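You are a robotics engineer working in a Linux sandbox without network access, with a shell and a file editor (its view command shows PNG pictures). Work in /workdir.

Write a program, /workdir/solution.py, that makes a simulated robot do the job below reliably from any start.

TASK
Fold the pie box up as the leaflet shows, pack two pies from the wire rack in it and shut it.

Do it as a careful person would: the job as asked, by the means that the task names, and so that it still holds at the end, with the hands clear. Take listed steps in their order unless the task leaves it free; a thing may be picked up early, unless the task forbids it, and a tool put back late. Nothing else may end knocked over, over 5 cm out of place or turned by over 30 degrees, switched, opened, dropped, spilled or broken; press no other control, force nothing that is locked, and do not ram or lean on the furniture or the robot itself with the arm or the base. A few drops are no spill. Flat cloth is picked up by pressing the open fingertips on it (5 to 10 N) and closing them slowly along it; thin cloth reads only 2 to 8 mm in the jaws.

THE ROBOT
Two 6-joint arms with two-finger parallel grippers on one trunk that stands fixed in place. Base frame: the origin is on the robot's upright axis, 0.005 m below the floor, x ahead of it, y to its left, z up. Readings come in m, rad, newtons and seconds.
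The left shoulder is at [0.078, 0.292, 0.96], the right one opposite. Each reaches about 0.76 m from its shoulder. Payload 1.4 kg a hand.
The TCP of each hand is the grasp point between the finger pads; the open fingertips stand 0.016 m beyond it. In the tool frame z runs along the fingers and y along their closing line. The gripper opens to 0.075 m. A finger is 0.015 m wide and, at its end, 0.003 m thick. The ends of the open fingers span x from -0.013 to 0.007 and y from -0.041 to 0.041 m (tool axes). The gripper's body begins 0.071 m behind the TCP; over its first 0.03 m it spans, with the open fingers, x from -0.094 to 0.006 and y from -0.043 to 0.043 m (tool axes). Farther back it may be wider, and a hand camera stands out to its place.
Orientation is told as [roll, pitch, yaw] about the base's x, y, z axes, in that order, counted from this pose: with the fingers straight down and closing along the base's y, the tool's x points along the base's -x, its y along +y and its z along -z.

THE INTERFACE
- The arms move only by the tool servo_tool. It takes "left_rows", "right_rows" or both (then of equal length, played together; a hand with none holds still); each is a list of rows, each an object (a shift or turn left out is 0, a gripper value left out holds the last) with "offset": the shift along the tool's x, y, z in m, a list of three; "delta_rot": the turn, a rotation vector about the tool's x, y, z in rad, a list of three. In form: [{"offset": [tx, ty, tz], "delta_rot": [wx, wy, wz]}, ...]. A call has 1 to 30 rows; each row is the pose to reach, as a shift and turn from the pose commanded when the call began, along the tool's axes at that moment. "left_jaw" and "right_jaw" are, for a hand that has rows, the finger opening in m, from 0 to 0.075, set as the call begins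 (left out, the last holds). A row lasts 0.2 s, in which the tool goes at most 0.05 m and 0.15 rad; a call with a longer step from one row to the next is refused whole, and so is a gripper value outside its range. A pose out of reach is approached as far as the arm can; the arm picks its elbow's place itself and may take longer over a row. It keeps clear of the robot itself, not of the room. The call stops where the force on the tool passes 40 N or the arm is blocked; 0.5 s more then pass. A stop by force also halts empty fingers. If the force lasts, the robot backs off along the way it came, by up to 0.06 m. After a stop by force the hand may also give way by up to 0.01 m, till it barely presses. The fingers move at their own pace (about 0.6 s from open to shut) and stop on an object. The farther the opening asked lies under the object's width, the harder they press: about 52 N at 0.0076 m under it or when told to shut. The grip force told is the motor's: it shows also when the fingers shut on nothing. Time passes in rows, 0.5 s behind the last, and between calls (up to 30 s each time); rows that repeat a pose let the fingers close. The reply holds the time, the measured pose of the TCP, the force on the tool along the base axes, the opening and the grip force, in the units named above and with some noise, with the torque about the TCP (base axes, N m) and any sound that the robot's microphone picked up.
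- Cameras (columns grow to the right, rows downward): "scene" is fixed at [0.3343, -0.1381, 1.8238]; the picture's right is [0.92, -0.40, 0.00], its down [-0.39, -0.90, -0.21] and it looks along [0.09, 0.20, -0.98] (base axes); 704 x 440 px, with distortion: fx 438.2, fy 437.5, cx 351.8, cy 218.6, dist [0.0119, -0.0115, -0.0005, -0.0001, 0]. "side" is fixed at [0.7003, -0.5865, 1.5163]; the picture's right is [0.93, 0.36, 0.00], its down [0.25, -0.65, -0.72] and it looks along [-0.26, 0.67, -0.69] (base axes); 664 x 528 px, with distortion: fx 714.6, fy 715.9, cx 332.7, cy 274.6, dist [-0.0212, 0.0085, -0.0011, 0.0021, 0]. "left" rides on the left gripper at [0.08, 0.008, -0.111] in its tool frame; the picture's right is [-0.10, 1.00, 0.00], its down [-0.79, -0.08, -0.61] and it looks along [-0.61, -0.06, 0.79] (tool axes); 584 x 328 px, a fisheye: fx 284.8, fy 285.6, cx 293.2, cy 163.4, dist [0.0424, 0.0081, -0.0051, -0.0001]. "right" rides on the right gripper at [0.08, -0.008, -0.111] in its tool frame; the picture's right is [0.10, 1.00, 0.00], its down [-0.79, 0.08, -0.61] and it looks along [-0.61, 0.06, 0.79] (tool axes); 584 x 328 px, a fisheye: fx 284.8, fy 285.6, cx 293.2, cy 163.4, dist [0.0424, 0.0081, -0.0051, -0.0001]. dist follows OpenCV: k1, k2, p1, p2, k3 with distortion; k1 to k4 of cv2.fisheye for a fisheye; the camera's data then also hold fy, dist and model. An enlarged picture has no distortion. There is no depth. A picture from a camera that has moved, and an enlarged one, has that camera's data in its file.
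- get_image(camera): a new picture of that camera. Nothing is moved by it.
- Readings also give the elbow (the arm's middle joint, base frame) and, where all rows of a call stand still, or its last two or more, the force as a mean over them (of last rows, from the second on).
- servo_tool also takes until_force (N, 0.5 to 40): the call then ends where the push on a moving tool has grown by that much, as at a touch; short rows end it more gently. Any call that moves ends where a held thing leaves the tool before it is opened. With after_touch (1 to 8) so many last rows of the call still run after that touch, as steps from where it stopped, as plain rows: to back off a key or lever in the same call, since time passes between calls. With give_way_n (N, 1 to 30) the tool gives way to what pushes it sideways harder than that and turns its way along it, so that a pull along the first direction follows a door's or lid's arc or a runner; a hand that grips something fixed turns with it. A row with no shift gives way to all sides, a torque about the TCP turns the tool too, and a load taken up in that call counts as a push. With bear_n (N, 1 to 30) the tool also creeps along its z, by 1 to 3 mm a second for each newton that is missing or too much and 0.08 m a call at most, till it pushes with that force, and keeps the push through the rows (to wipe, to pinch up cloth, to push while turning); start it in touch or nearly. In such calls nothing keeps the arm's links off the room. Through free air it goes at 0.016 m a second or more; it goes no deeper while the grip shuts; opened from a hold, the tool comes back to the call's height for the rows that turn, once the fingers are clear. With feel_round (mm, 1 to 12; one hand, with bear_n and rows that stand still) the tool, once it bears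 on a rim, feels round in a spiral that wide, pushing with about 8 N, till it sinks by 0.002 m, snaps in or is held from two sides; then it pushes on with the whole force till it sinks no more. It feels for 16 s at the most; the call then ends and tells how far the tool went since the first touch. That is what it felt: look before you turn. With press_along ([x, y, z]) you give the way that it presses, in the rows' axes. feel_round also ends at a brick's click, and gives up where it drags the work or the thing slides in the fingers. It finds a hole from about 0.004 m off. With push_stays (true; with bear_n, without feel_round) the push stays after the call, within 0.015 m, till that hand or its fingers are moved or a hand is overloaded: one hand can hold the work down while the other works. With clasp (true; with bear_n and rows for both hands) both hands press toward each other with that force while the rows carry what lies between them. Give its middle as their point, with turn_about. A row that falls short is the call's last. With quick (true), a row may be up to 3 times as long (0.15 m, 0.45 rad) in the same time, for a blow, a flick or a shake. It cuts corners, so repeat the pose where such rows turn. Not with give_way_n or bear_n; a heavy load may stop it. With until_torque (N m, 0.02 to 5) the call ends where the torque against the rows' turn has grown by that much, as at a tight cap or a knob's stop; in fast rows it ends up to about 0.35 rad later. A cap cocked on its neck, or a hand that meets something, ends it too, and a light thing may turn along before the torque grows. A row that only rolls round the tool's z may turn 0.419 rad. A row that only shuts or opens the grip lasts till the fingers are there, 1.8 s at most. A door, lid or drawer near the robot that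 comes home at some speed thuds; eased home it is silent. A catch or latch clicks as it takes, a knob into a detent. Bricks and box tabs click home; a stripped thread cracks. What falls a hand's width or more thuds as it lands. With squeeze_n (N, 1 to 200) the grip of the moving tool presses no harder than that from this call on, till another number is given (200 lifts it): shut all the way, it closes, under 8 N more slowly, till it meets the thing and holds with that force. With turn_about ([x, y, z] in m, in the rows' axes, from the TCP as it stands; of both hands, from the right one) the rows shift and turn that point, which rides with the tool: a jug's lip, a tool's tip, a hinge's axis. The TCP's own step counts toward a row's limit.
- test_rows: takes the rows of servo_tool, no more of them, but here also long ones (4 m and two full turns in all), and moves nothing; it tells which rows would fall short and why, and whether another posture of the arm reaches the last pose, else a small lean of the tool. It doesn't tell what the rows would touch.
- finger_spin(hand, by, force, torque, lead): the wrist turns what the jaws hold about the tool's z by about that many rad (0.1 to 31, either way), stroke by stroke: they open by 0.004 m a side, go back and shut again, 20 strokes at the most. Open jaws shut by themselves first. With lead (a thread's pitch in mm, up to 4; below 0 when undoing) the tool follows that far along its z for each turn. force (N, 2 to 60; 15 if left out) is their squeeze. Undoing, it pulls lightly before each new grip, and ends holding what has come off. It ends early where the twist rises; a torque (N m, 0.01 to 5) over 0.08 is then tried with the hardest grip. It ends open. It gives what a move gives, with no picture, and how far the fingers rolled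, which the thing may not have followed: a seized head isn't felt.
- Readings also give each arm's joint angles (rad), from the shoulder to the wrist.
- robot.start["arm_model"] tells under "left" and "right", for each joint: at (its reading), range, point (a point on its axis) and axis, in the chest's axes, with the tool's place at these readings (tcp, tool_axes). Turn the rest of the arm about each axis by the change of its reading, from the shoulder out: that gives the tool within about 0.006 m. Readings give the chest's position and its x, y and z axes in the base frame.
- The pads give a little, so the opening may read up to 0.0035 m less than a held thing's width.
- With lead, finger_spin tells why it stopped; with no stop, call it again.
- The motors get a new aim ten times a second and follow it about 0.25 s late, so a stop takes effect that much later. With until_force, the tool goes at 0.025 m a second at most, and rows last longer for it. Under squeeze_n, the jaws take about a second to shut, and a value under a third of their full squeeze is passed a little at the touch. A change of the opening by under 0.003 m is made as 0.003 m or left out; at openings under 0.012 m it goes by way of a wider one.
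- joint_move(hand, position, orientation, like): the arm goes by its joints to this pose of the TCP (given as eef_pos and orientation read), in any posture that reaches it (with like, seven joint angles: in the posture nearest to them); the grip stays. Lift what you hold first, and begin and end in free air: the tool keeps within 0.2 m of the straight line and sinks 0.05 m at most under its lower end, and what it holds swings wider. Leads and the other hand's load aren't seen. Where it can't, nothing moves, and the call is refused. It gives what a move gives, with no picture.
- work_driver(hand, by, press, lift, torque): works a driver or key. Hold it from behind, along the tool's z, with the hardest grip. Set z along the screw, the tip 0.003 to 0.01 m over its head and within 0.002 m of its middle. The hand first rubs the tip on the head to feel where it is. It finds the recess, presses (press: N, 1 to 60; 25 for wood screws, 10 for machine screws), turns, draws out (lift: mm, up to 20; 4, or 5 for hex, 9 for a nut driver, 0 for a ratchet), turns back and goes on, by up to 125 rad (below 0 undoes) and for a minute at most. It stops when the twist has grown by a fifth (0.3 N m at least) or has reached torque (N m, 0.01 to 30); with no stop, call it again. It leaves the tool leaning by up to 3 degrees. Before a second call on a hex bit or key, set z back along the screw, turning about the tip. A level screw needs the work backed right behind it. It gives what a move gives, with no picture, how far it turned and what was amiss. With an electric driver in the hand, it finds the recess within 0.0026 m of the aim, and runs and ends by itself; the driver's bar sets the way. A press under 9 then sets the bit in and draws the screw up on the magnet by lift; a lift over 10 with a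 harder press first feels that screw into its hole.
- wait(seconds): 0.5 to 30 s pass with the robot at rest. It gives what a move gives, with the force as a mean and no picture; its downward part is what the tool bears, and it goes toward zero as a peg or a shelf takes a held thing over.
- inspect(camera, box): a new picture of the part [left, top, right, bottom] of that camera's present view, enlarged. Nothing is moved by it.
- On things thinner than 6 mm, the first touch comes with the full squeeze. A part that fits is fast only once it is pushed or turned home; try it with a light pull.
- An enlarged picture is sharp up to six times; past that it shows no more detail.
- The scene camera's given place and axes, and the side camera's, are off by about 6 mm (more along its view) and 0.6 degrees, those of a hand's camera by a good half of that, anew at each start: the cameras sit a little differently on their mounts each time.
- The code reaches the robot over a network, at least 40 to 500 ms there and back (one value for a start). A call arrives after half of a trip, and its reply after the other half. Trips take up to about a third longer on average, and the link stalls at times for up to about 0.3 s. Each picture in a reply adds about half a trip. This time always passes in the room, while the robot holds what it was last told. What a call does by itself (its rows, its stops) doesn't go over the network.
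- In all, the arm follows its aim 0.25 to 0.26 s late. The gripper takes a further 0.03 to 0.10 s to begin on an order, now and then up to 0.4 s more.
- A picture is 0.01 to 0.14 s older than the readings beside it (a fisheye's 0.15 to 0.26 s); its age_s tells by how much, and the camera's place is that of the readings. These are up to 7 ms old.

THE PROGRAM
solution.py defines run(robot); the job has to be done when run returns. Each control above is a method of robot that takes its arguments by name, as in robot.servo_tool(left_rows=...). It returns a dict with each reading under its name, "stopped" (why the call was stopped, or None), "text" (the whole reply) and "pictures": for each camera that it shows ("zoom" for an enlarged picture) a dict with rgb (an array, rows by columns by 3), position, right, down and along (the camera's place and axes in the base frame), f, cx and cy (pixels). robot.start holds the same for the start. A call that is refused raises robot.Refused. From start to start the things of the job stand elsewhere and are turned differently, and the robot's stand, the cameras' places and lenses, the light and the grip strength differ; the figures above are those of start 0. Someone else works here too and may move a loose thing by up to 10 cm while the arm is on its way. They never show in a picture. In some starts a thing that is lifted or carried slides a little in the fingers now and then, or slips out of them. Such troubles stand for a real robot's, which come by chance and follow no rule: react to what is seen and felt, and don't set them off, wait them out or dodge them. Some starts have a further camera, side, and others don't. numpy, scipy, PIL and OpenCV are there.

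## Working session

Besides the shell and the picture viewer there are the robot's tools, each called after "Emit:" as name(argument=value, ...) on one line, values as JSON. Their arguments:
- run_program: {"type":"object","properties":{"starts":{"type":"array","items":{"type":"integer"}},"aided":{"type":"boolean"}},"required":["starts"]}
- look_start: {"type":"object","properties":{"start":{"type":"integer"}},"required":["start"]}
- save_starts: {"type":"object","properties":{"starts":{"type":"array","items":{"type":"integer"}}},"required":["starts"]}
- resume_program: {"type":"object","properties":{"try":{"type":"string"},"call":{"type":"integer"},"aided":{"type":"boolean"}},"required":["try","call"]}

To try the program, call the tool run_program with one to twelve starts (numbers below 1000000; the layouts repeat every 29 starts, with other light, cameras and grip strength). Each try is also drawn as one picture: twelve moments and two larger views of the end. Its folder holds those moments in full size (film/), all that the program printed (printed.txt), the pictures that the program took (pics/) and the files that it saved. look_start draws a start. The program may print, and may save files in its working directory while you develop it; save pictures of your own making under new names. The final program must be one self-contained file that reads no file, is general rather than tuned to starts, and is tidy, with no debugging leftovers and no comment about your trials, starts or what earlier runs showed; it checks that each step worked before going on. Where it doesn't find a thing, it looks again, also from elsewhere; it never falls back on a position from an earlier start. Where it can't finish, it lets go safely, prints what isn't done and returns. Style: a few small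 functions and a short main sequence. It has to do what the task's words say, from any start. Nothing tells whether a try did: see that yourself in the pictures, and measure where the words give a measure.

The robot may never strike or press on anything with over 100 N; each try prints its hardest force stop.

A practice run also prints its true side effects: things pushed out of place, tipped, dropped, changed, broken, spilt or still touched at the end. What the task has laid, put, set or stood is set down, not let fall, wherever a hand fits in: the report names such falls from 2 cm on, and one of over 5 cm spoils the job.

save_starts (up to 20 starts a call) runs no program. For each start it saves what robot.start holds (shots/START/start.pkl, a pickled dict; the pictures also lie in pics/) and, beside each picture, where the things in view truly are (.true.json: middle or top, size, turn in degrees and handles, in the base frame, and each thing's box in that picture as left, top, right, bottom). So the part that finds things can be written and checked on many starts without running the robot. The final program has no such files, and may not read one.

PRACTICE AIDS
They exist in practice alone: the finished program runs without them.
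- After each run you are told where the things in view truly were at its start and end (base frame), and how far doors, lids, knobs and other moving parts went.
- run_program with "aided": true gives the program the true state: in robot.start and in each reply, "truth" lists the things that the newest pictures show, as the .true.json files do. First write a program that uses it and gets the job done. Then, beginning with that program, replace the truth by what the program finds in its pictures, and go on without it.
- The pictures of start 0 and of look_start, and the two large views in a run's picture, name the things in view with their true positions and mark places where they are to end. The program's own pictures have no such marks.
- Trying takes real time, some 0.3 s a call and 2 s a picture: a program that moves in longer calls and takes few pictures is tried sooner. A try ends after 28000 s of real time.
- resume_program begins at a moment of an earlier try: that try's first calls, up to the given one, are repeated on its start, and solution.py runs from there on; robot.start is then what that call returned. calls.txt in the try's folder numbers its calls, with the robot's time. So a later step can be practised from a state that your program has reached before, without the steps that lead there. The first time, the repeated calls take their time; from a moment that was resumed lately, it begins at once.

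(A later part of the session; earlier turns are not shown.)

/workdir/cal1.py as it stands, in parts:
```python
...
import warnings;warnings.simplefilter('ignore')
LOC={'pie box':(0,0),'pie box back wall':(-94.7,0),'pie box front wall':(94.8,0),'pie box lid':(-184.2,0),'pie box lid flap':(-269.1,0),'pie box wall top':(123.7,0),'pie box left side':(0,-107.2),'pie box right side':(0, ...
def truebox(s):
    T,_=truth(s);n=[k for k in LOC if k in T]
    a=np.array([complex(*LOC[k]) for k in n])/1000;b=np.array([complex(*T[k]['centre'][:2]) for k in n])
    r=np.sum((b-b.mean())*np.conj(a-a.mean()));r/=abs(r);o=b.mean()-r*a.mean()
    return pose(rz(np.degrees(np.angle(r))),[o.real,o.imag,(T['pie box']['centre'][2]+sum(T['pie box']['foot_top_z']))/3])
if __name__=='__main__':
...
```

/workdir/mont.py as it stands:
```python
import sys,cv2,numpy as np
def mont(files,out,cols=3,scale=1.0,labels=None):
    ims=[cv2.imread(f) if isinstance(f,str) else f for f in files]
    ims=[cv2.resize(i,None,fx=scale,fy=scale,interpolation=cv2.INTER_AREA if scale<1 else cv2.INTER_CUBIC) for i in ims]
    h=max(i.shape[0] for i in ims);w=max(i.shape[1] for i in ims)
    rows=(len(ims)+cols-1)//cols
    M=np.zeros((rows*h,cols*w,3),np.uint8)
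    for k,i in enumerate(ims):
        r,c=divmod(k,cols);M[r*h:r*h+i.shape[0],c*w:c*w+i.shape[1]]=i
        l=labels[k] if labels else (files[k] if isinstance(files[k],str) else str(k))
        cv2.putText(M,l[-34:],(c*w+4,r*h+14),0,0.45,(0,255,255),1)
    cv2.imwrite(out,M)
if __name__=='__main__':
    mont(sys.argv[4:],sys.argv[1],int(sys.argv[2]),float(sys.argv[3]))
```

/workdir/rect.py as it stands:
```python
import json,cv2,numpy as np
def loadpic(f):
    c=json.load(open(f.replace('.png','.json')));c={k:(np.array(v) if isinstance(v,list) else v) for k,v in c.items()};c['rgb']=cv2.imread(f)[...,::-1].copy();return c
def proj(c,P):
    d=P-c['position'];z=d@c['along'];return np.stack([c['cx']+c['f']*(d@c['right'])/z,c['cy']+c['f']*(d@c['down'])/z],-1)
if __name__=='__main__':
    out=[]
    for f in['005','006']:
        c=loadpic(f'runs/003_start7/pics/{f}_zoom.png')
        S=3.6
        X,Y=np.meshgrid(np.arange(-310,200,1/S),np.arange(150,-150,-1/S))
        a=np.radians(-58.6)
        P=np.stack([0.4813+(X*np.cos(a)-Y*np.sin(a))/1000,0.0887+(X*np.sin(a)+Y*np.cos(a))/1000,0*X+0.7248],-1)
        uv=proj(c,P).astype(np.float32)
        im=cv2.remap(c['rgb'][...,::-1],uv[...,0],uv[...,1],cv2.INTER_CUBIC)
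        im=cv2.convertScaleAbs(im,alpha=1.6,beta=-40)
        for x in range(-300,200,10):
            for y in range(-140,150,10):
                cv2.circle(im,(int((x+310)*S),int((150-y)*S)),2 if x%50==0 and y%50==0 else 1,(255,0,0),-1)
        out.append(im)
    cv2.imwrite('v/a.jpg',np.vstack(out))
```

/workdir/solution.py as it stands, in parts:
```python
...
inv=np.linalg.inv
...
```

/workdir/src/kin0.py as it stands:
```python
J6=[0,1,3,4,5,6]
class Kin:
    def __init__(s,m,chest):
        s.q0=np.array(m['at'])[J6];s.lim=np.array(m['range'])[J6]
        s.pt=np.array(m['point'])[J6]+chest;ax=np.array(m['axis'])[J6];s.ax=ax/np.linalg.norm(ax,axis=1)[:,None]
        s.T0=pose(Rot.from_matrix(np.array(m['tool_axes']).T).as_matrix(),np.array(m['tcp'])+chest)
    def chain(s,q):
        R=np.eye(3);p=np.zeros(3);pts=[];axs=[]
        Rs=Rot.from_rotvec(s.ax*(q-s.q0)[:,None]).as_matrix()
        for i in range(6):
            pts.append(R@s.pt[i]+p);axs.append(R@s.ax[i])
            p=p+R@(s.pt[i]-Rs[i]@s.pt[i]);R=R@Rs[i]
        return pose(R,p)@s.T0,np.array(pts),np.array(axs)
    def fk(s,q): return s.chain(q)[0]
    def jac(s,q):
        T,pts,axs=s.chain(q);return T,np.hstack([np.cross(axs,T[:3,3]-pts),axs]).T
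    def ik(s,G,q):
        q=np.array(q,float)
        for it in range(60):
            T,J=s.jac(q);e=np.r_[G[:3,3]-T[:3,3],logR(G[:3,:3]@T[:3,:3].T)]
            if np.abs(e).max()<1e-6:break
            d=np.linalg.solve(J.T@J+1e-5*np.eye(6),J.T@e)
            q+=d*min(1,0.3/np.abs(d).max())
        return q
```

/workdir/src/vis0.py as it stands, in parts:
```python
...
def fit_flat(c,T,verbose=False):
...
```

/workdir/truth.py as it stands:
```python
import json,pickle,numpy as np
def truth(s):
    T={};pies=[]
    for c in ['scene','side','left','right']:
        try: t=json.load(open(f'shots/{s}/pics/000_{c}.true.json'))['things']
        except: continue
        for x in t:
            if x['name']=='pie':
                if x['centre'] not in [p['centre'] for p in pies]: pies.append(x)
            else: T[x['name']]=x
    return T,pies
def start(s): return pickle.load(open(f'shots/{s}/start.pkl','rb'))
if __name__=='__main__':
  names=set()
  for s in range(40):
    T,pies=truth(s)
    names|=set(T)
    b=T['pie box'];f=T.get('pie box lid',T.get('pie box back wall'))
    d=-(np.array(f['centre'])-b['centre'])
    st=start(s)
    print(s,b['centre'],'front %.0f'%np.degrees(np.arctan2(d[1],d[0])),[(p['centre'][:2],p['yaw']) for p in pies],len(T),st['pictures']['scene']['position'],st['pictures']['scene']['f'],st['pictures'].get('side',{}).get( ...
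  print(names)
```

```bash
cd /workdir
cat > src/a_geo.py <<'E'
import numpy as np
import cv2
from numpy.linalg import inv, norm
from scipy.spatial.transform import Rotation

MM = 0.001
HANDS = ("left", "right")
DOWN = np.diag([-1.0, 1.0, -1.0])


class Trouble(Exception):
    """A step could not be done."""


# ---------------------------------------------------------------- poses

def pose(rot=np.eye(3), at=(0, 0, 0)):
    rot, at = np.asarray(rot), np.asarray(at)
    out = np.zeros(np.broadcast_shapes(rot.shape[:-2], at.shape[:-1]) + (4, 4))
    out[..., :3, :3], out[..., :3, 3], out[..., 3, 3] = rot, at, 1
    return out


def turn(vector):
    """Rotation matrices of rotation vectors."""
    vector = np.asarray(vector, float)
    angle = norm(vector, axis=-1)[..., None, None] + 1e-12
    x, y, z = np.moveaxis(vector, -1, 0)
    skew = np.stack([0 * x, -z, y, z, 0 * x, -x, -y, x, 0 * x], -1).reshape(x.shape + (3, 3)) / angle
    return np.eye(3) + np.sin(angle) * skew + (1 - np.cos(angle)) * skew @ skew


def rx(deg):
    return turn(np.multiply.outer(np.radians(deg), [1, 0, 0]))


def ry(deg):
    return turn(np.multiply.outer(np.radians(deg), [0, 1, 0]))


def rz(deg):
    return turn(np.multiply.outer(np.radians(deg), [0, 0, 1]))


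def rotvec(rot):
    return Rotation.from_matrix(rot).as_rotvec()


def place(frame, points):
    """Points given in a frame, seen from its parent."""
    points = np.asarray(points, float)
    if points.ndim == 1:
        return frame[..., :3, :3] @ points + frame[..., :3, 3]
    return points @ np.swapaxes(frame[..., :3, :3], -1, -2) + frame[..., None, :3, 3]


def nudge(twist):
    return pose(turn(twist[3:]), twist[:3])


def unit(vector):
    return vector / (norm(vector, axis=-1, keepdims=True) + 1e-12)


def heading(vector):
    return np.degrees(np.arctan2(vector[1], vector[0]))


def through(poses, step=0.02, swing=0.1):
    """Straight moves through the poses, cut into short steps."""
    out = [poses[0]]
    for a, b in zip(poses, poses[1:]):
        shift, spin = b[:3, 3] - a[:3, 3], rotvec(a[:3, :3].T @ b[:3, :3])
        count = int(max(norm(shift) / step, norm(spin) / swing) + 0.999) or 1
        part = np.arange(1, count + 1)[:, None] / count
        out.extend(pose(a[:3, :3] @ turn(part * spin), a[:3, 3] + part * shift))
    return np.array(out)


E
cat > src/b_arm.py <<'E'
# ---------------------------------------------------------------- arms

JOINTS = [0, 1, 3, 4, 5, 6]
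SQUARE = np.radians([0, 0, 90, 90, 90, 0])
LAG_UP = np.array([4.0, 11.0, 6.0, 7.0, 9.5, 6.5]) * 1e-3      # how far friction holds a joint back, rad
LAG_DOWN = -np.array([4.0, 18.0, 7.0, 8.5, 9.5, 6.0]) * 1e-3
PLAY = np.array([3.0, 1.0, 0.0, 0.0, 1.2, 1.0]) * 1e-3         # gear play behind the encoders, rad
LINK_MASS = np.array([1.47, 0.98, 0.47, 0.4, 0.6])
# Unknowns of an arm: its mount (6), joint zeros (6), sag per N m (6), link shifts (15), camera mount (6).
ERROR_MEAN = np.r_[np.zeros(12), 0, 0.8, 0.3, 7, 3, 0, np.zeros(21)] * 1e-3
ERROR_SPREAD = np.r_[[6] * 3, [10] * 3, 1, 1, 1, 45, 35, 35, 0.01, 0.3, 0.3, 4, 4, 0.01,
                     [0.9] * 15, [3.5] * 3, [4.5] * 3] * 1e-3


class Arm:
    """Kinematics of one arm: as its motors tell it, and as the cameras show it to be."""

    def __init__(self, hand, start):
        model, chest = start["arm_model"][hand], np.array(start["chest position"])
        self.hand = hand
        self.zero = np.array(model["at"])[JOINTS]
        self.limits = np.array(model["range"])[JOINTS].T
        self.points = np.array(model["point"])[JOINTS] + chest
        self.axes = unit(np.array(model["axis"])[JOINTS])
        self.tool = pose(turn(rotvec(np.array(model["tool_axes"]).T)), model["tcp"] + chest)
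        self.lens = inv(self.tool) @ camera_pose(start["pictures"][hand])
        self.error = ERROR_MEAN.copy()
        self.joints = self.zero.copy()      # as read
        self.goal = self.zero.copy()        # as wanted
        self.order = self.zero.copy()       # as told to the motors
        self.slack = np.zeros(6)            # side of the gear play, -1 to 1
        self.jaw = start[hand + "_grip_width"]
        tool, pts, axes = self.chain(SQUARE)
        wrist = np.r_[pts[5, :2], pts[4, 2]]
        self.wrist = place(inv(tool), wrist)
        self.foot = np.r_[pts[0, :2], pts[1, 2]]
        self.lengths = norm(np.diff([self.foot, *pts[1:4], wrist], axis=0), axis=1)
        self.crook = np.arcsin(unit(pts[3] - pts[2])[2])
        self.signs = np.sign([axes[0, 2], axes[4, 0], axes[5, 2]])

    def chain(self, joints, error=None):
        """Tool pose, joint points and joint axes."""
        frame = pose()
        if error is not None:
            frame = pose(at=self.foot) @ nudge(error[:6]) @ pose(at=-self.foot)
        spins = turn(self.axes * (joints - self.zero)[..., None])
        points, axes = [], []
        for i in range(6):
            if error is not None and i:
                frame = frame @ pose(at=error[15 + 3 * i:18 + 3 * i])
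            spin = spins[..., i, :, :]
            frame = frame @ pose(spin, self.points[i] - spin @ self.points[i])
            points.append(place(frame, self.points[i]))
            axes.append(frame[..., :3, :3] @ self.axes[i])
        return frame @ self.tool, np.stack(points, -2), np.stack(axes, -2)

    def weight(self, joints):
        """Torque of the arm's own weight about each joint."""
        tool, points, axes = self.chain(joints)
        ends = np.concatenate([points, tool[..., None, :3, 3]], -2)
        middles = (ends[..., 1:-1, :] + ends[..., 2:, :]) / 2
        carried = np.triu(np.ones((6, 5)), -1) * LINK_MASS
        moments = carried @ middles - carried.sum(1)[:, None] * points
        return (np.cross(moments, [0, 0, -9.81]) * axes).sum(-1)

    def true(self, joints, slack=0.0, error=None):
        error = self.error if error is None else error
        return self.chain(joints + error[6:12] + error[12:18] * self.weight(joints) - PLAY * slack, error)[0]

    def now(self):
        return self.true(self.joints, self.slack)

    def inverse(self, tool):
        """Joint angles that the motors would tell for these tool poses."""
        side, upper, fore, drop = self.lengths
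        wrist = place(tool, self.wrist) - self.foot
        yaw = np.arctan2(wrist[..., 1], wrist[..., 0])
        rot = rz(-np.degrees(yaw)) @ tool[..., :3, :3] @ DOWN
        pitch = np.arctan2(rot[..., 0, 2], rot[..., 2, 2])
        roll = -np.arcsin(np.clip(rot[..., 1, 2], -1, 1))
        spin = np.arctan2(rot[..., 1, 0], rot[..., 1, 1])
        out = norm(wrist[..., :2], axis=-1) - side + drop * np.sin(pitch)
        up = wrist[..., 2] + drop * np.cos(pitch)
        stretch = (out ** 2 + up ** 2 - upper ** 2 - fore ** 2) / (2 * upper * fore)
        bend = np.arccos(np.clip(stretch, -1, 1)) - np.maximum(stretch - 1, 0)
        lean = np.arctan2(out, up) - np.arctan2(fore * np.sin(bend), upper + fore * np.cos(bend))
        elbow = bend + self.crook
        return np.stack([self.signs[0] * yaw, lean, elbow, pitch + np.pi - lean - elbow,
                         np.pi / 2 + self.signs[1] * roll, self.signs[2] * spin], -1)

    def solve(self, tool):
        """Joint readings at which the tool truly has these poses."""
        ideal = self.inverse(tool)
        joints = ideal - self.error[6:12]
        for _ in range(3):
            joints[..., 2] = np.maximum(joints[..., 2], self.crook + 0.15)
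            zeroed = self.chain(joints + self.error[6:12])[0]
            joints = self.inverse(tool @ inv(self.true(joints)) @ zeroed) - self.error[6:12]
        return joints

    def leeway(self, joints):
        """Least distance of the joints from their ends and from a straight elbow, rad."""
        ends = np.minimum(joints - self.limits[0], self.limits[1] - joints).min(-1)
        return np.minimum(ends, (joints[..., 2] - self.crook - 0.2) / 2)


E
cat > src/c_cam.py <<'E'
# ---------------------------------------------------------------- cameras

def camera_pose(picture):
    axes = np.array([picture["right"], picture["down"], picture["along"]]).T
    return pose(turn(rotvec(axes)), picture["position"])


def pixels(picture, points):
    """Where points given in the camera's frame show in its picture."""
    x, y, z = np.moveaxis(points, -1, 0)
    k = picture.get("dist")
    if picture.get("model") == "fisheye":
        radius = np.hypot(x, y) + 1e-9
        angle = np.arctan2(radius, z)
        scale = angle * np.polyval([*k[::-1], 1], np.minimum(angle, 1.4) ** 2) / radius
        x, y = x * scale, y * scale
    else:
        x, y = x / np.maximum(z, 1e-3), y / np.maximum(z, 1e-3)
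        if k is not None:
            r = np.minimum(x * x + y * y, 1.5)
            scale = np.polyval([k[4], k[1], k[0], 1], r)
            x, y = (x * scale + 2 * k[2] * x * y + k[3] * (r + 2 * x * x),
                    y * scale + 2 * k[3] * x * y + k[2] * (r + 2 * y * y))
    return np.stack([picture["cx"] + picture["f"] * x, picture["cy"] + picture.get("fy", picture["f"]) * y], -1)


def sample(image, spots):
    spots = np.clip(spots, -9999, 9999).astype(np.float32)
    return cv2.remap(image, spots[..., 0], spots[..., 1], cv2.INTER_LINEAR,
                     borderMode=cv2.BORDER_CONSTANT, borderValue=(np.nan,) * 3)


E
cat > cal4.py <<'E'
from cal1 import *
for f in['a_geo','b_arm','c_cam']: exec(open(f'src/{f}.py').read())
from scipy.optimize import least_squares
from rect import loadpic
res=pickle.load(open('cal1.pkl','rb'));CAL={}
for key,D in res.items():
    if key[0]=='bad':continue
    s,h=key;A=Arm(h,start(s))
    Q=A.inverse(np.array([d[2] for d in D]));sl=np.clip(np.diff(Q,axis=0,prepend=[D[0][1][0]])/0.02,-1,1)
    ok=np.array([d[6]>60 for d in D]);D=[d for d in D if d[6]>60];Q=Q[ok];sl=sl[ok]
    C=np.array([d[7]@inv(d[4]) for d in D]);W=np.array([np.linalg.cholesky(inv(inv(d[5])*0.5+np.diag([.0005**2]*3+[.001**2]*3))).T for d in D])
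    def f(x):
        e=ERROR_MEAN+ERROR_SPREAD*x;E=inv(A.true(Q,sl,e)@A.lens@nudge(e[-6:]))@C
        r=(W@np.c_[E[:,:3,3],rotvec(E[:,:3,:3])][...,None])[...,0]
        r=r/(1+(r**2).sum(1,keepdims=True)/12)**.25
        return np.r_[r.ravel(),x]
    r=least_squares(f,np.zeros(39));A.error=ERROR_MEAN+ERROR_SPREAD*r.x;CAL[key]=A.error.round(5).tolist()
    print(key,r.cost,np.abs(Q-np.array([d[0] for d in D])).max(),np.abs(A.solve(A.true(Q))-Q).max(),A.error[6:12],A.error[-6:])
print(A.lengths,A.crook,A.wrist)
pickle.dump(CAL,open('CAL.pkl','wb'))
# finger shape
st=start(7);A=Arm('left',st);A.error=np.array(CAL[7,'left']);B=truebox(7)
c=loadpic('runs/003_start7/pics/005_zoom.png');T=fit_flat(c,inv(camera_pose(c))@B);print(T[1:3]);Cs=B@inv(T[0]);print(Cs[:3,3]-c['position'])
ims=[]
for f,q,plane in[('040',[0.328,0.876,1.419,0.653,0.82,0.326],0),('042',[0.278,0.794,1.726,0.482,0.806,1.824],1)]:
    c=loadpic(f'runs/004_start7/pics/{f}_zoom.png');M=A.true(np.array(q));S=5
    U,Z=np.meshgrid(np.arange(-110,110,1/S) if plane==0 else np.arange(-80,80,1/S),np.arange(-150,25,1/S))
    P=np.stack([U,0*U-40,Z] if plane==0 else [0*U+3,U,Z],-1)/1000
    print(place(inv(M),Cs[:3,3]))
    im=np.nan_to_num(sample(c['rgb'][...,::-1].astype(np.float32),pixels(c,place(inv(Cs)@M,P))));im=(255*(im/255)**.6).astype(np.uint8)
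    for u in range(int(U.min()),110,10):
        for z in range(-150,25,10): cv2.circle(im,(int((u-U.min())*S),int((z+150)*S)),3 if u%50==0 and z%50==0 else 1,(0,0,255),-1)
    ims.append(im)
cv2.imwrite('v/a.jpg',np.hstack(ims))
E
time OMP_NUM_THREADS=1 python3 cal4.py
```

```text
(7, 'left') 96.51361524950524 0.003541402116334691 0.0005481991361229177 [-0.0001 -0.0003 -0.0003 -0.0944 -0.0295  0.0014] [ 0.0011 -0.0005  0.0071  0.0069  0.0044  0.0031]
(7, 'right') 76.86223866047229 0.010490868499824946 0.0007850338716663963 [ 0.0001 -0.     -0.0001  0.0412  0.0385  0.0645] [-0.      0.0048  0.0056 -0.0062  0.0016  0.0025]
(1, 'left') 64.75899843481308 0.003383882130906457 0.00038869767512550446 [ 0.0001 -0.0002 -0.0001  0.0261  0.0282 -0.0128] [-0.0029  0.0014  0.0016  0.0018 -0.0036 -0.0017]
(1, 'right') 96.93078417331196 0.003953868385977 0.0017276081965658108 [ 0.      0.0002 -0.      0.0467  0.0292 -0.0155] [ 0.0024 -0.0007  0.003   0.0001  0.002   0.0006]
(4, 'left') 47.248015878924434 0.004314389717626321 0.0006445688439239428 [-0.0001 -0.0003 -0.0002  0.0007 -0.0192 -0.0094] [-0.003   0.0014 -0.0026  0.0025 -0.0006  0.0005]
(4, 'right') 44.74954313424718 0.004596335742123148 0.0013901985039034281 [ 0.      0.0002  0.0003 -0.0069 -0.0054  0.0553] [0.0012 0.0008 0.0055 0.0017 0.0022 0.0025]
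[0.02   0.264  0.2522 0.074 ] 0.24028200920562026 [-0.044   0.     -0.1664]
(np.int64(253), np.float64(0.32146440606366916))
[-0.0034  0.0077 -0.002 ]
[-0.1564 -1.0377  0.0913]
[ 1.0363 -0.16    0.094 ]
real	0m2.037s
user	0m1.874s
sys	0m0.140s
```

View /workdir/v/a.jpg

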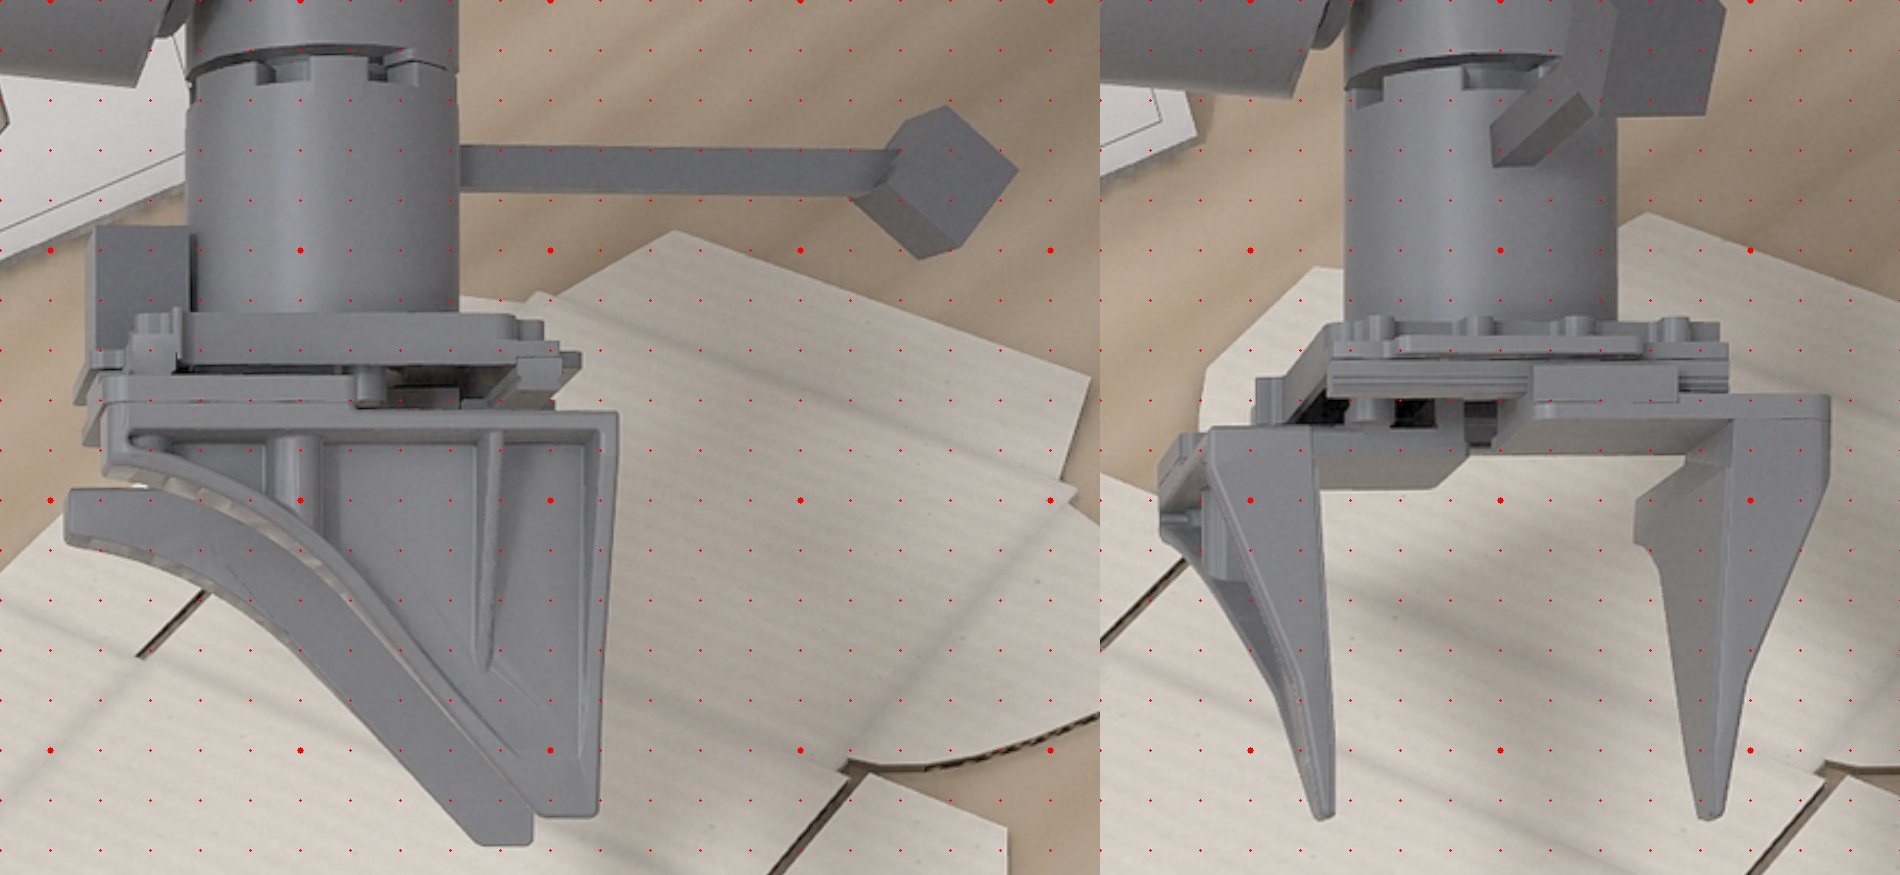

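```bash
cd /workdir; cat > src/d_rig.py <<'E'
# ---------------------------------------------------------------- moving

class Rig:
    """The robot with its two arms."""

    def __init__(self, robot):
        self.robot = robot
        self.arms = {hand: Arm(hand, robot.start) for hand in HANDS}
        self.reply = robot.start

    def read(self, reply):
        self.reply = reply
        for hand, arm in self.arms.items():
            joints = np.array(reply[hand + "_joint angles"])[JOINTS]
            arm.slack = np.clip(arm.slack + (joints - arm.joints) / 0.004, -1, 1)
            arm.joints, arm.jaw = joints, reply[hand + "_grip_width"]
        return reply

    def play(self, tracks, **options):
        """Run joint tracks, a row for each entry, each joint led by as much as its friction holds it back."""
        count = max(map(len, tracks.values()))
        orders = {}
        for hand, track in tracks.items():
            arm = self.arms[hand]
            track = np.concatenate([track, np.repeat(track[-1:], count - len(track), 0)])
            lead, last, orders[hand] = np.clip(arm.order - arm.joints, LAG_DOWN, LAG_UP), arm.joints, []
            for joints in track:
                moved = np.abs(joints - last) > 0.0015
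                lead = np.where(moved, np.where(joints > last, LAG_UP, LAG_DOWN), lead)
                last = np.where(moved, joints, last)
                orders[hand].append(joints + lead)
            arm.goal = track[-1]
        for first in range(0, count, 30):
            for hand in tracks:
                arm, part = self.arms[hand], np.array(orders[hand][first:first + 30])
                steps = inv(arm.chain(arm.order)[0]) @ arm.chain(part)[0]
                options[hand + "_rows"] = [{"offset": s[:3, 3].tolist(), "delta_rot": rotvec(s[:3, :3]).tolist()}
                                           for s in steps]
                arm.order = part[-1]
            reply = self.read(self.robot.servo_tool(**options))
            note(reply)
            if reply["stopped"]:
                raise Trouble(reply["stopped"])
        return reply

    def track(self, hand, poses, step=0.02, swing=0.1):
        arm = self.arms[hand]
        track = arm.solve(through([arm.true(arm.goal), *poses], step, swing)[1:])
        if arm.leeway(track).min() < 0.02:
            raise Trouble("out of reach %s" % track[arm.leeway(track).argmin()])
        return track

    def move(self, hand, *poses, step=0.02, swing=0.1, jaw=None, **options):
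        if jaw is not None:
            options[hand + "_jaw"] = jaw
        return self.play({hand: self.track(hand, poses, step, swing)}, **options)

    def grip(self, hand, jaw, rows=3, **options):
        options[hand + "_jaw"] = jaw
        options[hand + "_rows"] = [{"offset": [0, 0, 0]}] * rows
        reply = self.read(self.robot.servo_tool(**options))
        note(reply)
        return reply


E
cat > src/dev.py <<'E'
import pickle,time,re
np.set_printoptions(precision=3,suppress=True,linewidth=200)
def note(r):
    ex=[l for l in r['text'].split('\n') if not re.match(r'(time|left_|right_|chest|left joints|right joints)',l)]
    if ex or r['stopped']: print('NOTE',r['stopped'],ex)
SH={'left side':'LS','right side':'RS','left front ear':'LF','right front ear':'RF','left back ear':'LB','right back ear':'RB','front wall':'FW','wall top':'WT','inner wall':'IW','back wall':'BW','lid':'LID','lid flap':'FL','left lid wing':'LW','right lid wing':'RW'}
class Dev:
    def __init__(s,robot,rig):
        s.robot=robot;s.rig=rig;s.B=None;s.ang={};s.n=0;s.ims=[];s.B0=None
    def upd(s,r):
        T={t['name']:t for t in r.get('truth',[])}
        s.ang={v:T['pie box '+k]['now'] for k,v in SH.items() if 'pie box '+k in T}
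        if 'pie box' in T:
            b=T['pie box'];y=(b['yaw']-90+155)%180-155;s.tilt=b['tilt']
            s.B=pose(rz(y),[*b['centre'][:2],(b['centre'][2]+sum(b['foot_top_z']))/3])
    def rep(s,label='',h=None):
        s.upd(s.rig.reply);d=inv(s.B0)@s.B
        o='%s t=%.0f box %s %.0f tilt %s | '%(label,s.rig.reply['time'],(d[:3,3]*1000).round(0),heading(d[:3,0]),s.tilt)+' '.join('%s%.0f'%kv for kv in s.ang.items() if abs(kv[1])>0.6)
        if h:
            a=s.rig.arms[h];tip=[0,0,.016]
            o+=' | %s tip %s err %s F %s jaw %.1f %.0fN'%(h[0],(place(inv(s.B0)@a.now(),tip)*1000).round(1),((place(inv(s.B0)@a.now(),tip)-place(inv(s.B0)@a.true(a.goal),tip))*1000).round(1),(s.B0[:3,:3].T@s.rig.reply[h+'_contact_force']).round(0),a.jaw*1000,s.rig.reply[h+'_grasp_force'])
        print(o)
    def snap(s,label='',cam='side',p=(0,0,0.03),half=0.16):
        if cam in HANDS: r=s.robot.get_image(camera=cam);im=r['pictures'][cam]['rgb']
        else:
            c=START['pictures'][cam];d=place(inv(camera_pose(c))@s.B,p);u,v=pixels(c,d);h=half*c['f']/d[2];H,W=c['shape'][:2]
            r=s.robot.inspect(camera=cam,box=[int(max(0,u-h)),int(max(0,v-h*H/W)),int(min(W,u+h)),int(min(H,v+h*H/W))]);im=r['pictures']['zoom']['rgb']
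        s.upd(r)
        im=cv2.resize(im[...,::-1],None,fx=480/im.shape[1],fy=480/im.shape[1],interpolation=cv2.INTER_AREA);im=cv2.copyMakeBorder(im,0,400,0,0,0)[:380].copy()
        cv2.putText(im,label+' '+' '.join('%s%.0f'%kv for kv in s.ang.items() if abs(kv[1])>0.6),(3,13),0,0.4,(0,255,255),1);s.ims.append(im)
        L=s.ims+[0*im]*(-len(s.ims)%4);cv2.imwrite('snaps.jpg',np.vstack([np.hstack(L[i:i+4]) for i in range(0,len(L),4)]))
def setup(robot):
    class R0: start=START
    rig=Rig(R0);rig.robot=robot
    for h in HANDS: rig.arms[h].error=np.array(CAL[h])
    dev=Dev(robot,rig);dev.B0=np.array(BOX0);dev.B=dev.B0;dev.upd(robot.start)
    return rig,dev
E
cat > build.py <<'E'
import sys,pickle,numpy as np
from truth import start
from cal1 import truebox
s=int(sys.argv[1]);st=start(s);C=pickle.load(open('CAL.pkl','rb'))
S={k:v for k,v in st.items() if k not in('pictures','text')}
S['pictures']={c:{**{k:(v.tolist() if isinstance(v,np.ndarray) else v) for k,v in p.items() if k!='rgb'},'shape':p['rgb'].shape} for c,p in st['pictures'].items()}
src=''.join(open(f'src/{f}.py').read() for f in ['a_geo','b_arm','c_cam','d_rig','dev']+sys.argv[2:])
src+=f"\nSTART={S!r}\nCAL={ {h:C[s,h] for h in('left','right')}!r}\nBOX0={truebox(s).tolist()!r}\n"
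open('solution.py','w').write(src)
E
cat > src/t.py <<'E'
def run(robot):
    rig,dev=setup(robot);B=dev.B0
    def P(R,p,pt=(0,0,16)): return B@pose(R@DOWN,np.array(p)*MM)@pose(at=-np.array(pt)*MM)
    # right hand holds base; its tool x is toward +X of box
    Rr=rz(100)@ry(-30)
    rig.move('left',P(rz(0),(0,-150,150)),jaw=0.0)
    rig.move('right',P(Rr,(50,0,120),(-5.5,0,16)),P(Rr,(50,0,15),(-5.5,0,16)),jaw=0.0);dev.rep('above','right')
    for z in(8,4,0,-4,-8):
        rig.move('right',P(Rr,(50,0,z),(-5.5,0,16)),step=0.002);dev.rep('z%d'%z,'right')
    dev.snap('hold')
    Rl=rx(25)
    X=-30
    rig.move('left',P(Rl,(X,-142,20)));dev.rep('above','left')
    for z in(4,0,-3):
        rig.move('left',P(Rl,(X,-142,z)),step=0.003);dev.rep('z%d'%z,'left')
    dev.snap('down','left')
    for y in(-137,-134,-131):
        rig.move('left',P(Rl,(X,y,-3)),step=0.002);dev.rep('y%d'%y,'left')
    dev.snap('in','left')
    dev.snap('in')
    for a,r in[(5,50),(12,49),(20,48),(30,46),(45,44)]:
        rig.move('left',P(Rl,(X,-81.5-r*np.cos(np.radians(a)),r*np.sin(np.radians(a))-3)),step=0.002);dev.rep('a%d'%a,'left')
    dev.snap('45')
    rig.move('left',P(Rl,(X,-150,25)),step=0.005);dev.rep('off','left')
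    rig.grip('left',0,rows=20);dev.rep('wait','left')
    for a in (60,90,110):
        rig.move('left',*[P(Rl,(X,-81.5-38*np.cos(np.radians(b))-4*np.sin(np.radians(b)),38*np.sin(np.radians(b))-4*np.cos(np.radians(b)))) for b in range(20,a+1,10)],step=0.005);dev.rep('a%d'%a,'left')
        rig.move('left',P(Rl,(X,-145,25)),step=0.008);dev.rep('off','left')
    rig.grip('left',0,rows=30);dev.rep('wait','left')
    dev.snap('end')
E
python3 build.py 7 t
```

```text
(no output)
```

Emit:
run_program(starts=[7], aided=true)

```text
start 7: the program ran to its end; ended at 65 s after 35 calls; force stops 0; side effects: none; picture: runs/007_start7/film.png
truly, at the start (base frame, m): pie box middle [0.481, 0.089, 0.723], turned 31.0 degrees; pie middle [0.607, -0.192, 0.749], turned -133.0 degrees; pie box inside top [0.481, 0.09, 0.725], turned 31.0 degrees; pie middle [0.671, -0.132, 0.75], turned -140.0 degrees; pie box left back ear middle [0.341, 0.113, 0.723], turned to 0.0 degrees (shut 90.0, open 0.0); pie box left lid wing middle [0.302, 0.198, 0.723], turned to 0.0 degrees (shut 90.0, open 0.0); pie box left side middle [0.39, 0.033, 0.723], turned to 0.0 degrees (shut 90.0, open 0.0); pie box back wall middle [0.432, 0.169, 0.723], turned to -0.0 degrees (shut 90.0, open 0.0); pie box lid middle [0.385, 0.246, 0.723], turned to 0.0 degrees (shut 90.0, open 0.0); pie box lid flap middle [0.341, 0.318, 0.723], turned to 0.0 degrees (shut 90.0, open 0.0); pie box left front ear middle [0.44, -0.048, 0.723], turned to -0.0 degrees (shut 90.0, open 0.0); pie box right lid wing middle [0.466, 0.298, 0.723], turned to 0.0 degrees (shut 90.0, open 0.0); pie box right back ear middle [0.524, 0.225, 0.723], turned to 0.0 degrees (shut 90.0, open 0.0); pie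 box front wall middle [0.531, 0.008, 0.723], turned to -0.0 degrees (shut 90.0, open 0.0); pie box right side middle [0.573, 0.144, 0.723], turned to -0.0 degrees (shut 90.0, open 0.0); pie box wall top middle [0.546, -0.017, 0.723], turned to -0.0 degrees (shut 90.0, open 0.0)
truly, at the end (base frame, m): pie box middle [0.482, 0.089, 0.723], turned 31.0 degrees; pie middle [0.607, -0.192, 0.749], turned -133.0 degrees; pie box inside top [0.481, 0.09, 0.725], turned 31.0 degrees; pie middle [0.671, -0.132, 0.75], turned -140.0 degrees; pie box left side middle [0.39, 0.033, 0.723], turned to -0.0 degrees (shut 90.0, open 0.0); pie box left back ear middle [0.341, 0.113, 0.723], turned to 0.0 degrees (shut 90.0, open 0.0); pie box left front ear middle [0.44, -0.048, 0.723], turned to 0.0 degrees (shut 90.0, open 0.0); pie box back wall middle [0.432, 0.17, 0.723], turned to -0.0 degrees (shut 90.0, open 0.0); pie box left lid wing middle [0.302, 0.198, 0.723], turned to 0.0 degrees (shut 90.0, open 0.0); pie box front wall middle [0.531, 0.008, 0.723], turned to 0.0 degrees (shut 90.0, open 0.0); pie box inner wall middle [0.561, -0.041, 0.723], turned to -0.0 degrees (shut 90.0, open 0.0); pie box wall top middle [0.546, -0.017, 0.723], turned to -0.0 degrees (shut 90.0, open 0.0); pie box lid middle [0.386, 0.246, 0.723], turned to 0.0 degrees (shut 90.0, open 0.0); wire rack middle [0.639, -0.162, 0.729], turned 133.0 degrees; pie box right side middle [0.573, 0.145, 0.723], turned to -0.0 degrees (shut 90.0, open 0.0); pie box right back ear middle [0.524, 0.225, 0.723], turned to 0.0 degrees (shut 90.0, open 0.0)
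truly, parts that move: pie box left back ear turns from 90 (shut) to 0 (open) degrees: 0 at the start, 0 to 0 on the way, 0 at the end; pie box left lid wing turns from 90 (shut) to 0 (open) degrees: 0 at the start, 0 to 0 on the way, 0 at the end; pie box left side turns from 90 (shut) to 0 (open) degrees: 0 at the start, 0 to 0 on the way, -0 at the end; pie box back wall turns from 90 (shut) to 0 (open) degrees: -0 at the start, -0 to -0 on the way, -0 at the end; pie box lid turns from 90 (shut) to 0 (open) degrees: 0 at the start, 0 to 0 on the way, 0 at the end; pie box lid flap turns from 90 (shut) to 0 (open) degrees: 0 at the start, 0 to 0 on the way, 0 at the end; pie box left front ear turns from 90 (shut) to 0 (open) degrees: -0 at the start, -0 to -0 on the way, 0 at the end; pie box right lid wing turns from 90 (shut) to 0 (open) degrees: 0 at the start, 0 to 0 on the way, 0 at the end
 1.] jaw 0.0 38N
above t=16 box [-1. -0.  0.] -0 tilt 0 |  | l tip [ -28.4 -141.3   21.2] err [1.6 0.7 1.2] F [1. 0. 3.] jaw 0.0 40N
z4 t=18 box [-1. -0.  0.] -0 tilt 0 |  | l tip [ -29.7 -141.7    5.9] err [0.3 0.3 1.9] F [0. 1. 1.] jaw 0.0 40N
z0 t=19 box [-1. -0.  0.] -0 tilt 0 |  | l tip [ -29.1 -141.6    1.8] err [1.  0.4 1.8] F [-0.  1.  2.] jaw 0.0 40N
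z-3 t=20 box [-1. -0.  0.] -0 tilt 0 |  | l tip [ -30.  -141.4   -1.4] err [-0.   0.6  1.6] F [2. 0. 1.] jaw 0.0 41N
y-137 t=21 box [-1. -0.  0.] -0 tilt 0 |  | l tip [ -28.8 -139.8   -2.4] err [ 1.2 -2.8  0.6] F [ 1. -1.  2.] jaw 0.0 41N
y-134 t=22 box [-1. -0.  0.] -0 tilt 0 |  | l tip [ -29.3 -135.8   -2.6] err [ 0.7 -1.8  0.4] F [-3. -0.  2.] jaw 0.0 41N
y-131 t=23 box [-1. -0.  0.] -0 tilt 0 |  | l tip [ -29.3 -132.7   -2.5] err [ 0.7 -1.7  0.5] F [-3. -1.  2.] jaw 0.0 41N
a5 t=24 box [-0.  1.  0.] -0 tilt 0 |  | l tip [ -30.8 -132.    -0.6] err [-0.8 -0.7 -2. ] F [ 7. -0. -5.] jaw 0.0 40N
a12 t=26 box [-0.  1.  0.] -0 tilt 0 |  | l tip [ -29.1 -130.8    5.8] err [ 0.9 -1.3 -1.4] F [ 2. -1. -3.] jaw 0.0 41N
a20 t=27 box [-0.  1.  0.] -0 tilt 0 |  | l tip [ -30.1 -127.7   11.9] err [-0.1 -1.1 -1.5] F [ 2. -0. -3.] jaw 0.0 41N
a30 t=29 box [-0.  1.  0.] -0 tilt 0 |  | l tip [ -28.7 -123.    18.5] err [ 1.3 -1.7 -1.5] F [-1. -2. -3.] jaw 0.0 41N
a45 t=31 box [-0.  1.  0.] -0 tilt 0 |  | l tip [ -30.2 -113.1   27.2] err [-0.2 -0.5 -0.9] F [ 2. -1. -4.] jaw 0.0 40N
off t=33 box [-0.  1.  0.] -0 tilt 0 |  | l tip [ -29.8 -147.7   27.8] err [0.3 2.3 2.8] F [ 0.  0. -1.] jaw 0.0 41N
wait t=37 box [-0.  1.  0.] -0 tilt 0 |  | l tip [ -29.8 -147.7   27.8] err [0.3 2.3 2.8] F [ 1.  1. -2.] jaw 0.0 41N
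a60 t=41 box [-0.  1.  0.] -0 tilt 0 |  | l tip [ -30.5 -105.9   29.1] err [-0.5 -1.9 -1.8] F [ 0. -0. -3.] jaw 0.0 40N
off t=43 box [-0.  1.  0.] -0 tilt 0 |  | l tip [ -29.  -144.4   27.3] err [1.  0.6 2.3] F [3. 0. 2.] jaw 0.0 40N
a90 t=48 box [-0.  1.  0.] -0 tilt 0 |  | l tip [-30.9 -88.   36.8] err [-0.9 -2.5 -1.2] F [ 2. -1. -3.] jaw 0.0 40N
off t=50 box [-0.  1.  0.] -0 tilt 0 |  | l tip [ -28.7 -143.    25.8] err [1.3 2.  0.8] F [-1.  2.  2.] jaw 0.0 41N
a110 t=56 box [-0.  1.  0.] -0 tilt 0 |  | l tip [-32.4 -73.7  35.5] err [-2.3 -1.5 -1.6] F [-5. -2.  1.] jaw 0.0 41N
off t=58 box [-0.  1.  0.] -0 tilt 0 |  | l tip [ -28.  -142.9   27. ] err [2.  2.1 2. ] F [-1.  0.  2.] jaw 0.0 40N
wait t=65 box [-0.  1.  0.] -0 tilt 0 |  | l tip [ -28.8 -142.9   26.5] err [1.2 2.1 1.5] F [-1.  1.  2.] jaw 0.0 40N
```

```bash
cd /workdir; cat > last.sh <<'E'
d=$(ls -dt runs/*/ | head -1); echo $d; cut -c1-230 $d/printed.txt; [ -f $d/snaps.jpg ] && cp $d/snaps.jpg v/s.jpg; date
E
sh last.sh
```

```text
runs/007_start7/
NOTE None ['right hand out of reach, approached as far as the arm can: row 22 (row 22: the arm would meet the other arm; short by 0.006 m and 0.017 rad)']
NOTE None ['right hand out of reach, approached as far as the arm can: row 1 (row 1: the arm would meet the other arm; short by 0.019 m and 0.035 rad)']
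above t=8 box [-1. -0.  0.] -0 tilt 0 |  | r tip [ 171.8 -146.4  139.1] err [ 121.  -141.7  126.8] F [-0. -4. -1.] jaw 0.0 38N
NOTE None ['right hand out of reach, approached as far as the arm can: row 4 (row 4: the arm would meet the other arm; short by 0.005 m and 0.0 rad)']
z8 t=10 box [-1. -0.  0.] -0 tilt 0 |  | r tip [ 171.8 -137.9  139.6] err [ 121.  -133.2  134.3] F [1. 0. 2.] jaw 0.0 38N
NOTE None ['right hand out of reach, approached as far as the arm can: row 1 (row 1: the arm would meet the other arm; short by 0.004 m and 0.017 rad)']
z4 t=11 box [-1. -0.  0.] -0 tilt 0 |  | r tip [ 171.8 -137.6  139.9] err [ 121.1 -132.9  138.6] F [-1. -3. -1.] jaw 0.0 38N
NOTE None ['right hand out of reach, approached as far as the arm can: row 3 (row 3: the arm would meet the other arm; short by 0.004 m and 0.0 rad)']
z0 t=12 box [-1. -0.  0.] -0 tilt 0 |  | r tip [ 171.8 -138.   139.2] err [ 121.  -133.3  141.9] F [-0. -2.  1.] jaw 0.0 38N
NOTE None ['right hand out of reach, approached as far as the arm can: row 3 (row 3: the arm would meet the other arm; short by 0.004 m and 0.0 rad)']
z-4 t=13 box [-1. -0.  0.] -0 tilt 0 |  | r tip [ 171.8 -138.   139.2] err [ 121.  -133.3  145.9] F [ 0. -2.  2.] jaw 0.0 38N
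z-8 t=14 box [-1. -0.  0.] -0 tilt 0 |  | r tip [ 172.  -136.5  139.5] err [ 121.2 -131.8  150.2] F [ 1. -0.  1.] jaw 0.0 38N
above t=16 box [-1. -0.  0.] -0 tilt 0 |  | l tip [ -28.4 -141.3   21.2] err [1.6 0.7 1.2] F [1. 0. 3.] jaw 0.0 40N
z4 t=18 box [-1. -0.  0.] -0 tilt 0 |  | l tip [ -29.7 -141.7    5.9] err [0.3 0.3 1.9] F [0. 1. 1.] jaw 0.0 40N
z0 t=19 box [-1. -0.  0.] -0 tilt 0 |  | l tip [ -29.1 -141.6    1.8] err [1.  0.4 1.8] F [-0.  1.  2.] jaw 0.0 40N
z-3 t=20 box [-1. -0.  0.] -0 tilt 0 |  | l tip [ -30.  -141.4   -1.4] err [-0.   0.6  1.6] F [2. 0. 1.] jaw 0.0 41N
y-137 t=21 box [-1. -0.  0.] -0 tilt 0 |  | l tip [ -28.8 -139.8   -2.4] err [ 1.2 -2.8  0.6] F [ 1. -1.  2.] jaw 0.0 41N
y-134 t=22 box [-1. -0.  0.] -0 tilt 0 |  | l tip [ -29.3 -135.8   -2.6] err [ 0.7 -1.8  0.4] F [-3. -0.  2.] jaw 0.0 41N
y-131 t=23 box [-1. -0.  0.] -0 tilt 0 |  | l tip [ -29.3 -132.7   -2.5] err [ 0.7 -1.7  0.5] F [-3. -1.  2.] jaw 0.0 41N
a5 t=24 box [-0.  1.  0.] -0 tilt 0 |  | l tip [ -30.8 -132.    -0.6] err [-0.8 -0.7 -2. ] F [ 7. -0. -5.] jaw 0.0 40N
a12 t=26 box [-0.  1.  0.] -0 tilt 0 |  | l tip [ -29.1 -130.8    5.8] err [ 0.9 -1.3 -1.4] F [ 2. -1. -3.] jaw 0.0 41N
a20 t=27 box [-0.  1.  0.] -0 tilt 0 |  | l tip [ -30.1 -127.7   11.9] err [-0.1 -1.1 -1.5] F [ 2. -0. -3.] jaw 0.0 41N
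a30 t=29 box [-0.  1.  0.] -0 tilt 0 |  | l tip [ -28.7 -123.    18.5] err [ 1.3 -1.7 -1.5] F [-1. -2. -3.] jaw 0.0 41N
a45 t=31 box [-0.  1.  0.] -0 tilt 0 |  | l tip [ -30.2 -113.1   27.2] err [-0.2 -0.5 -0.9] F [ 2. -1. -4.] jaw 0.0 40N
off t=33 box [-0.  1.  0.] -0 tilt 0 |  | l tip [ -29.8 -147.7   27.8] err [0.3 2.3 2.8] F [ 0.  0. -1.] jaw 0.0 41N
wait t=37 box [-0.  1.  0.] -0 tilt 0 |  | l tip [ -29.8 -147.7   27.8] err [0.3 2.3 2.8] F [ 1.  1. -2.] jaw 0.0 41N
a60 t=41 box [-0.  1.  0.] -0 tilt 0 |  | l tip [ -30.5 -105.9   29.1] err [-0.5 -1.9 -1.8] F [ 0. -0. -3.] jaw 0.0 40N
off t=43 box [-0.  1.  0.] -0 tilt 0 |  | l tip [ -29.  -144.4   27.3] err [1.  0.6 2.3] F [3. 0. 2.] jaw 0.0 40N
a90 t=48 box [-0.  1.  0.] -0 tilt 0 |  | l tip [-30.9 -88.   36.8] err [-0.9 -2.5 -1.2] F [ 2. -1. -3.] jaw 0.0 40N
off t=50 box [-0.  1.  0.] -0 tilt 0 |  | l tip [ -28.7 -143.    25.8] err [1.3 2.  0.8] F [-1.  2.  2.] jaw 0.0 41N
a110 t=56 box [-0.  1.  0.] -0 tilt 0 |  | l tip [-32.4 -73.7  35.5] err [-2.3 -1.5 -1.6] F [-5. -2.  1.] jaw 0.0 41N
off t=58 box [-0.  1.  0.] -0 tilt 0 |  | l tip [ -28.  -142.9   27. ] err [2.  2.1 2. ] F [-1.  0.  2.] jaw 0.0 40N
wait t=65 box [-0.  1.  0.] -0 tilt 0 |  | l tip [ -28.8 -142.9   26.5] err [1.2 2.1 1.5] F [-1.  1.  2.] jaw 0.0 40N
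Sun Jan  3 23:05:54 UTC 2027
```

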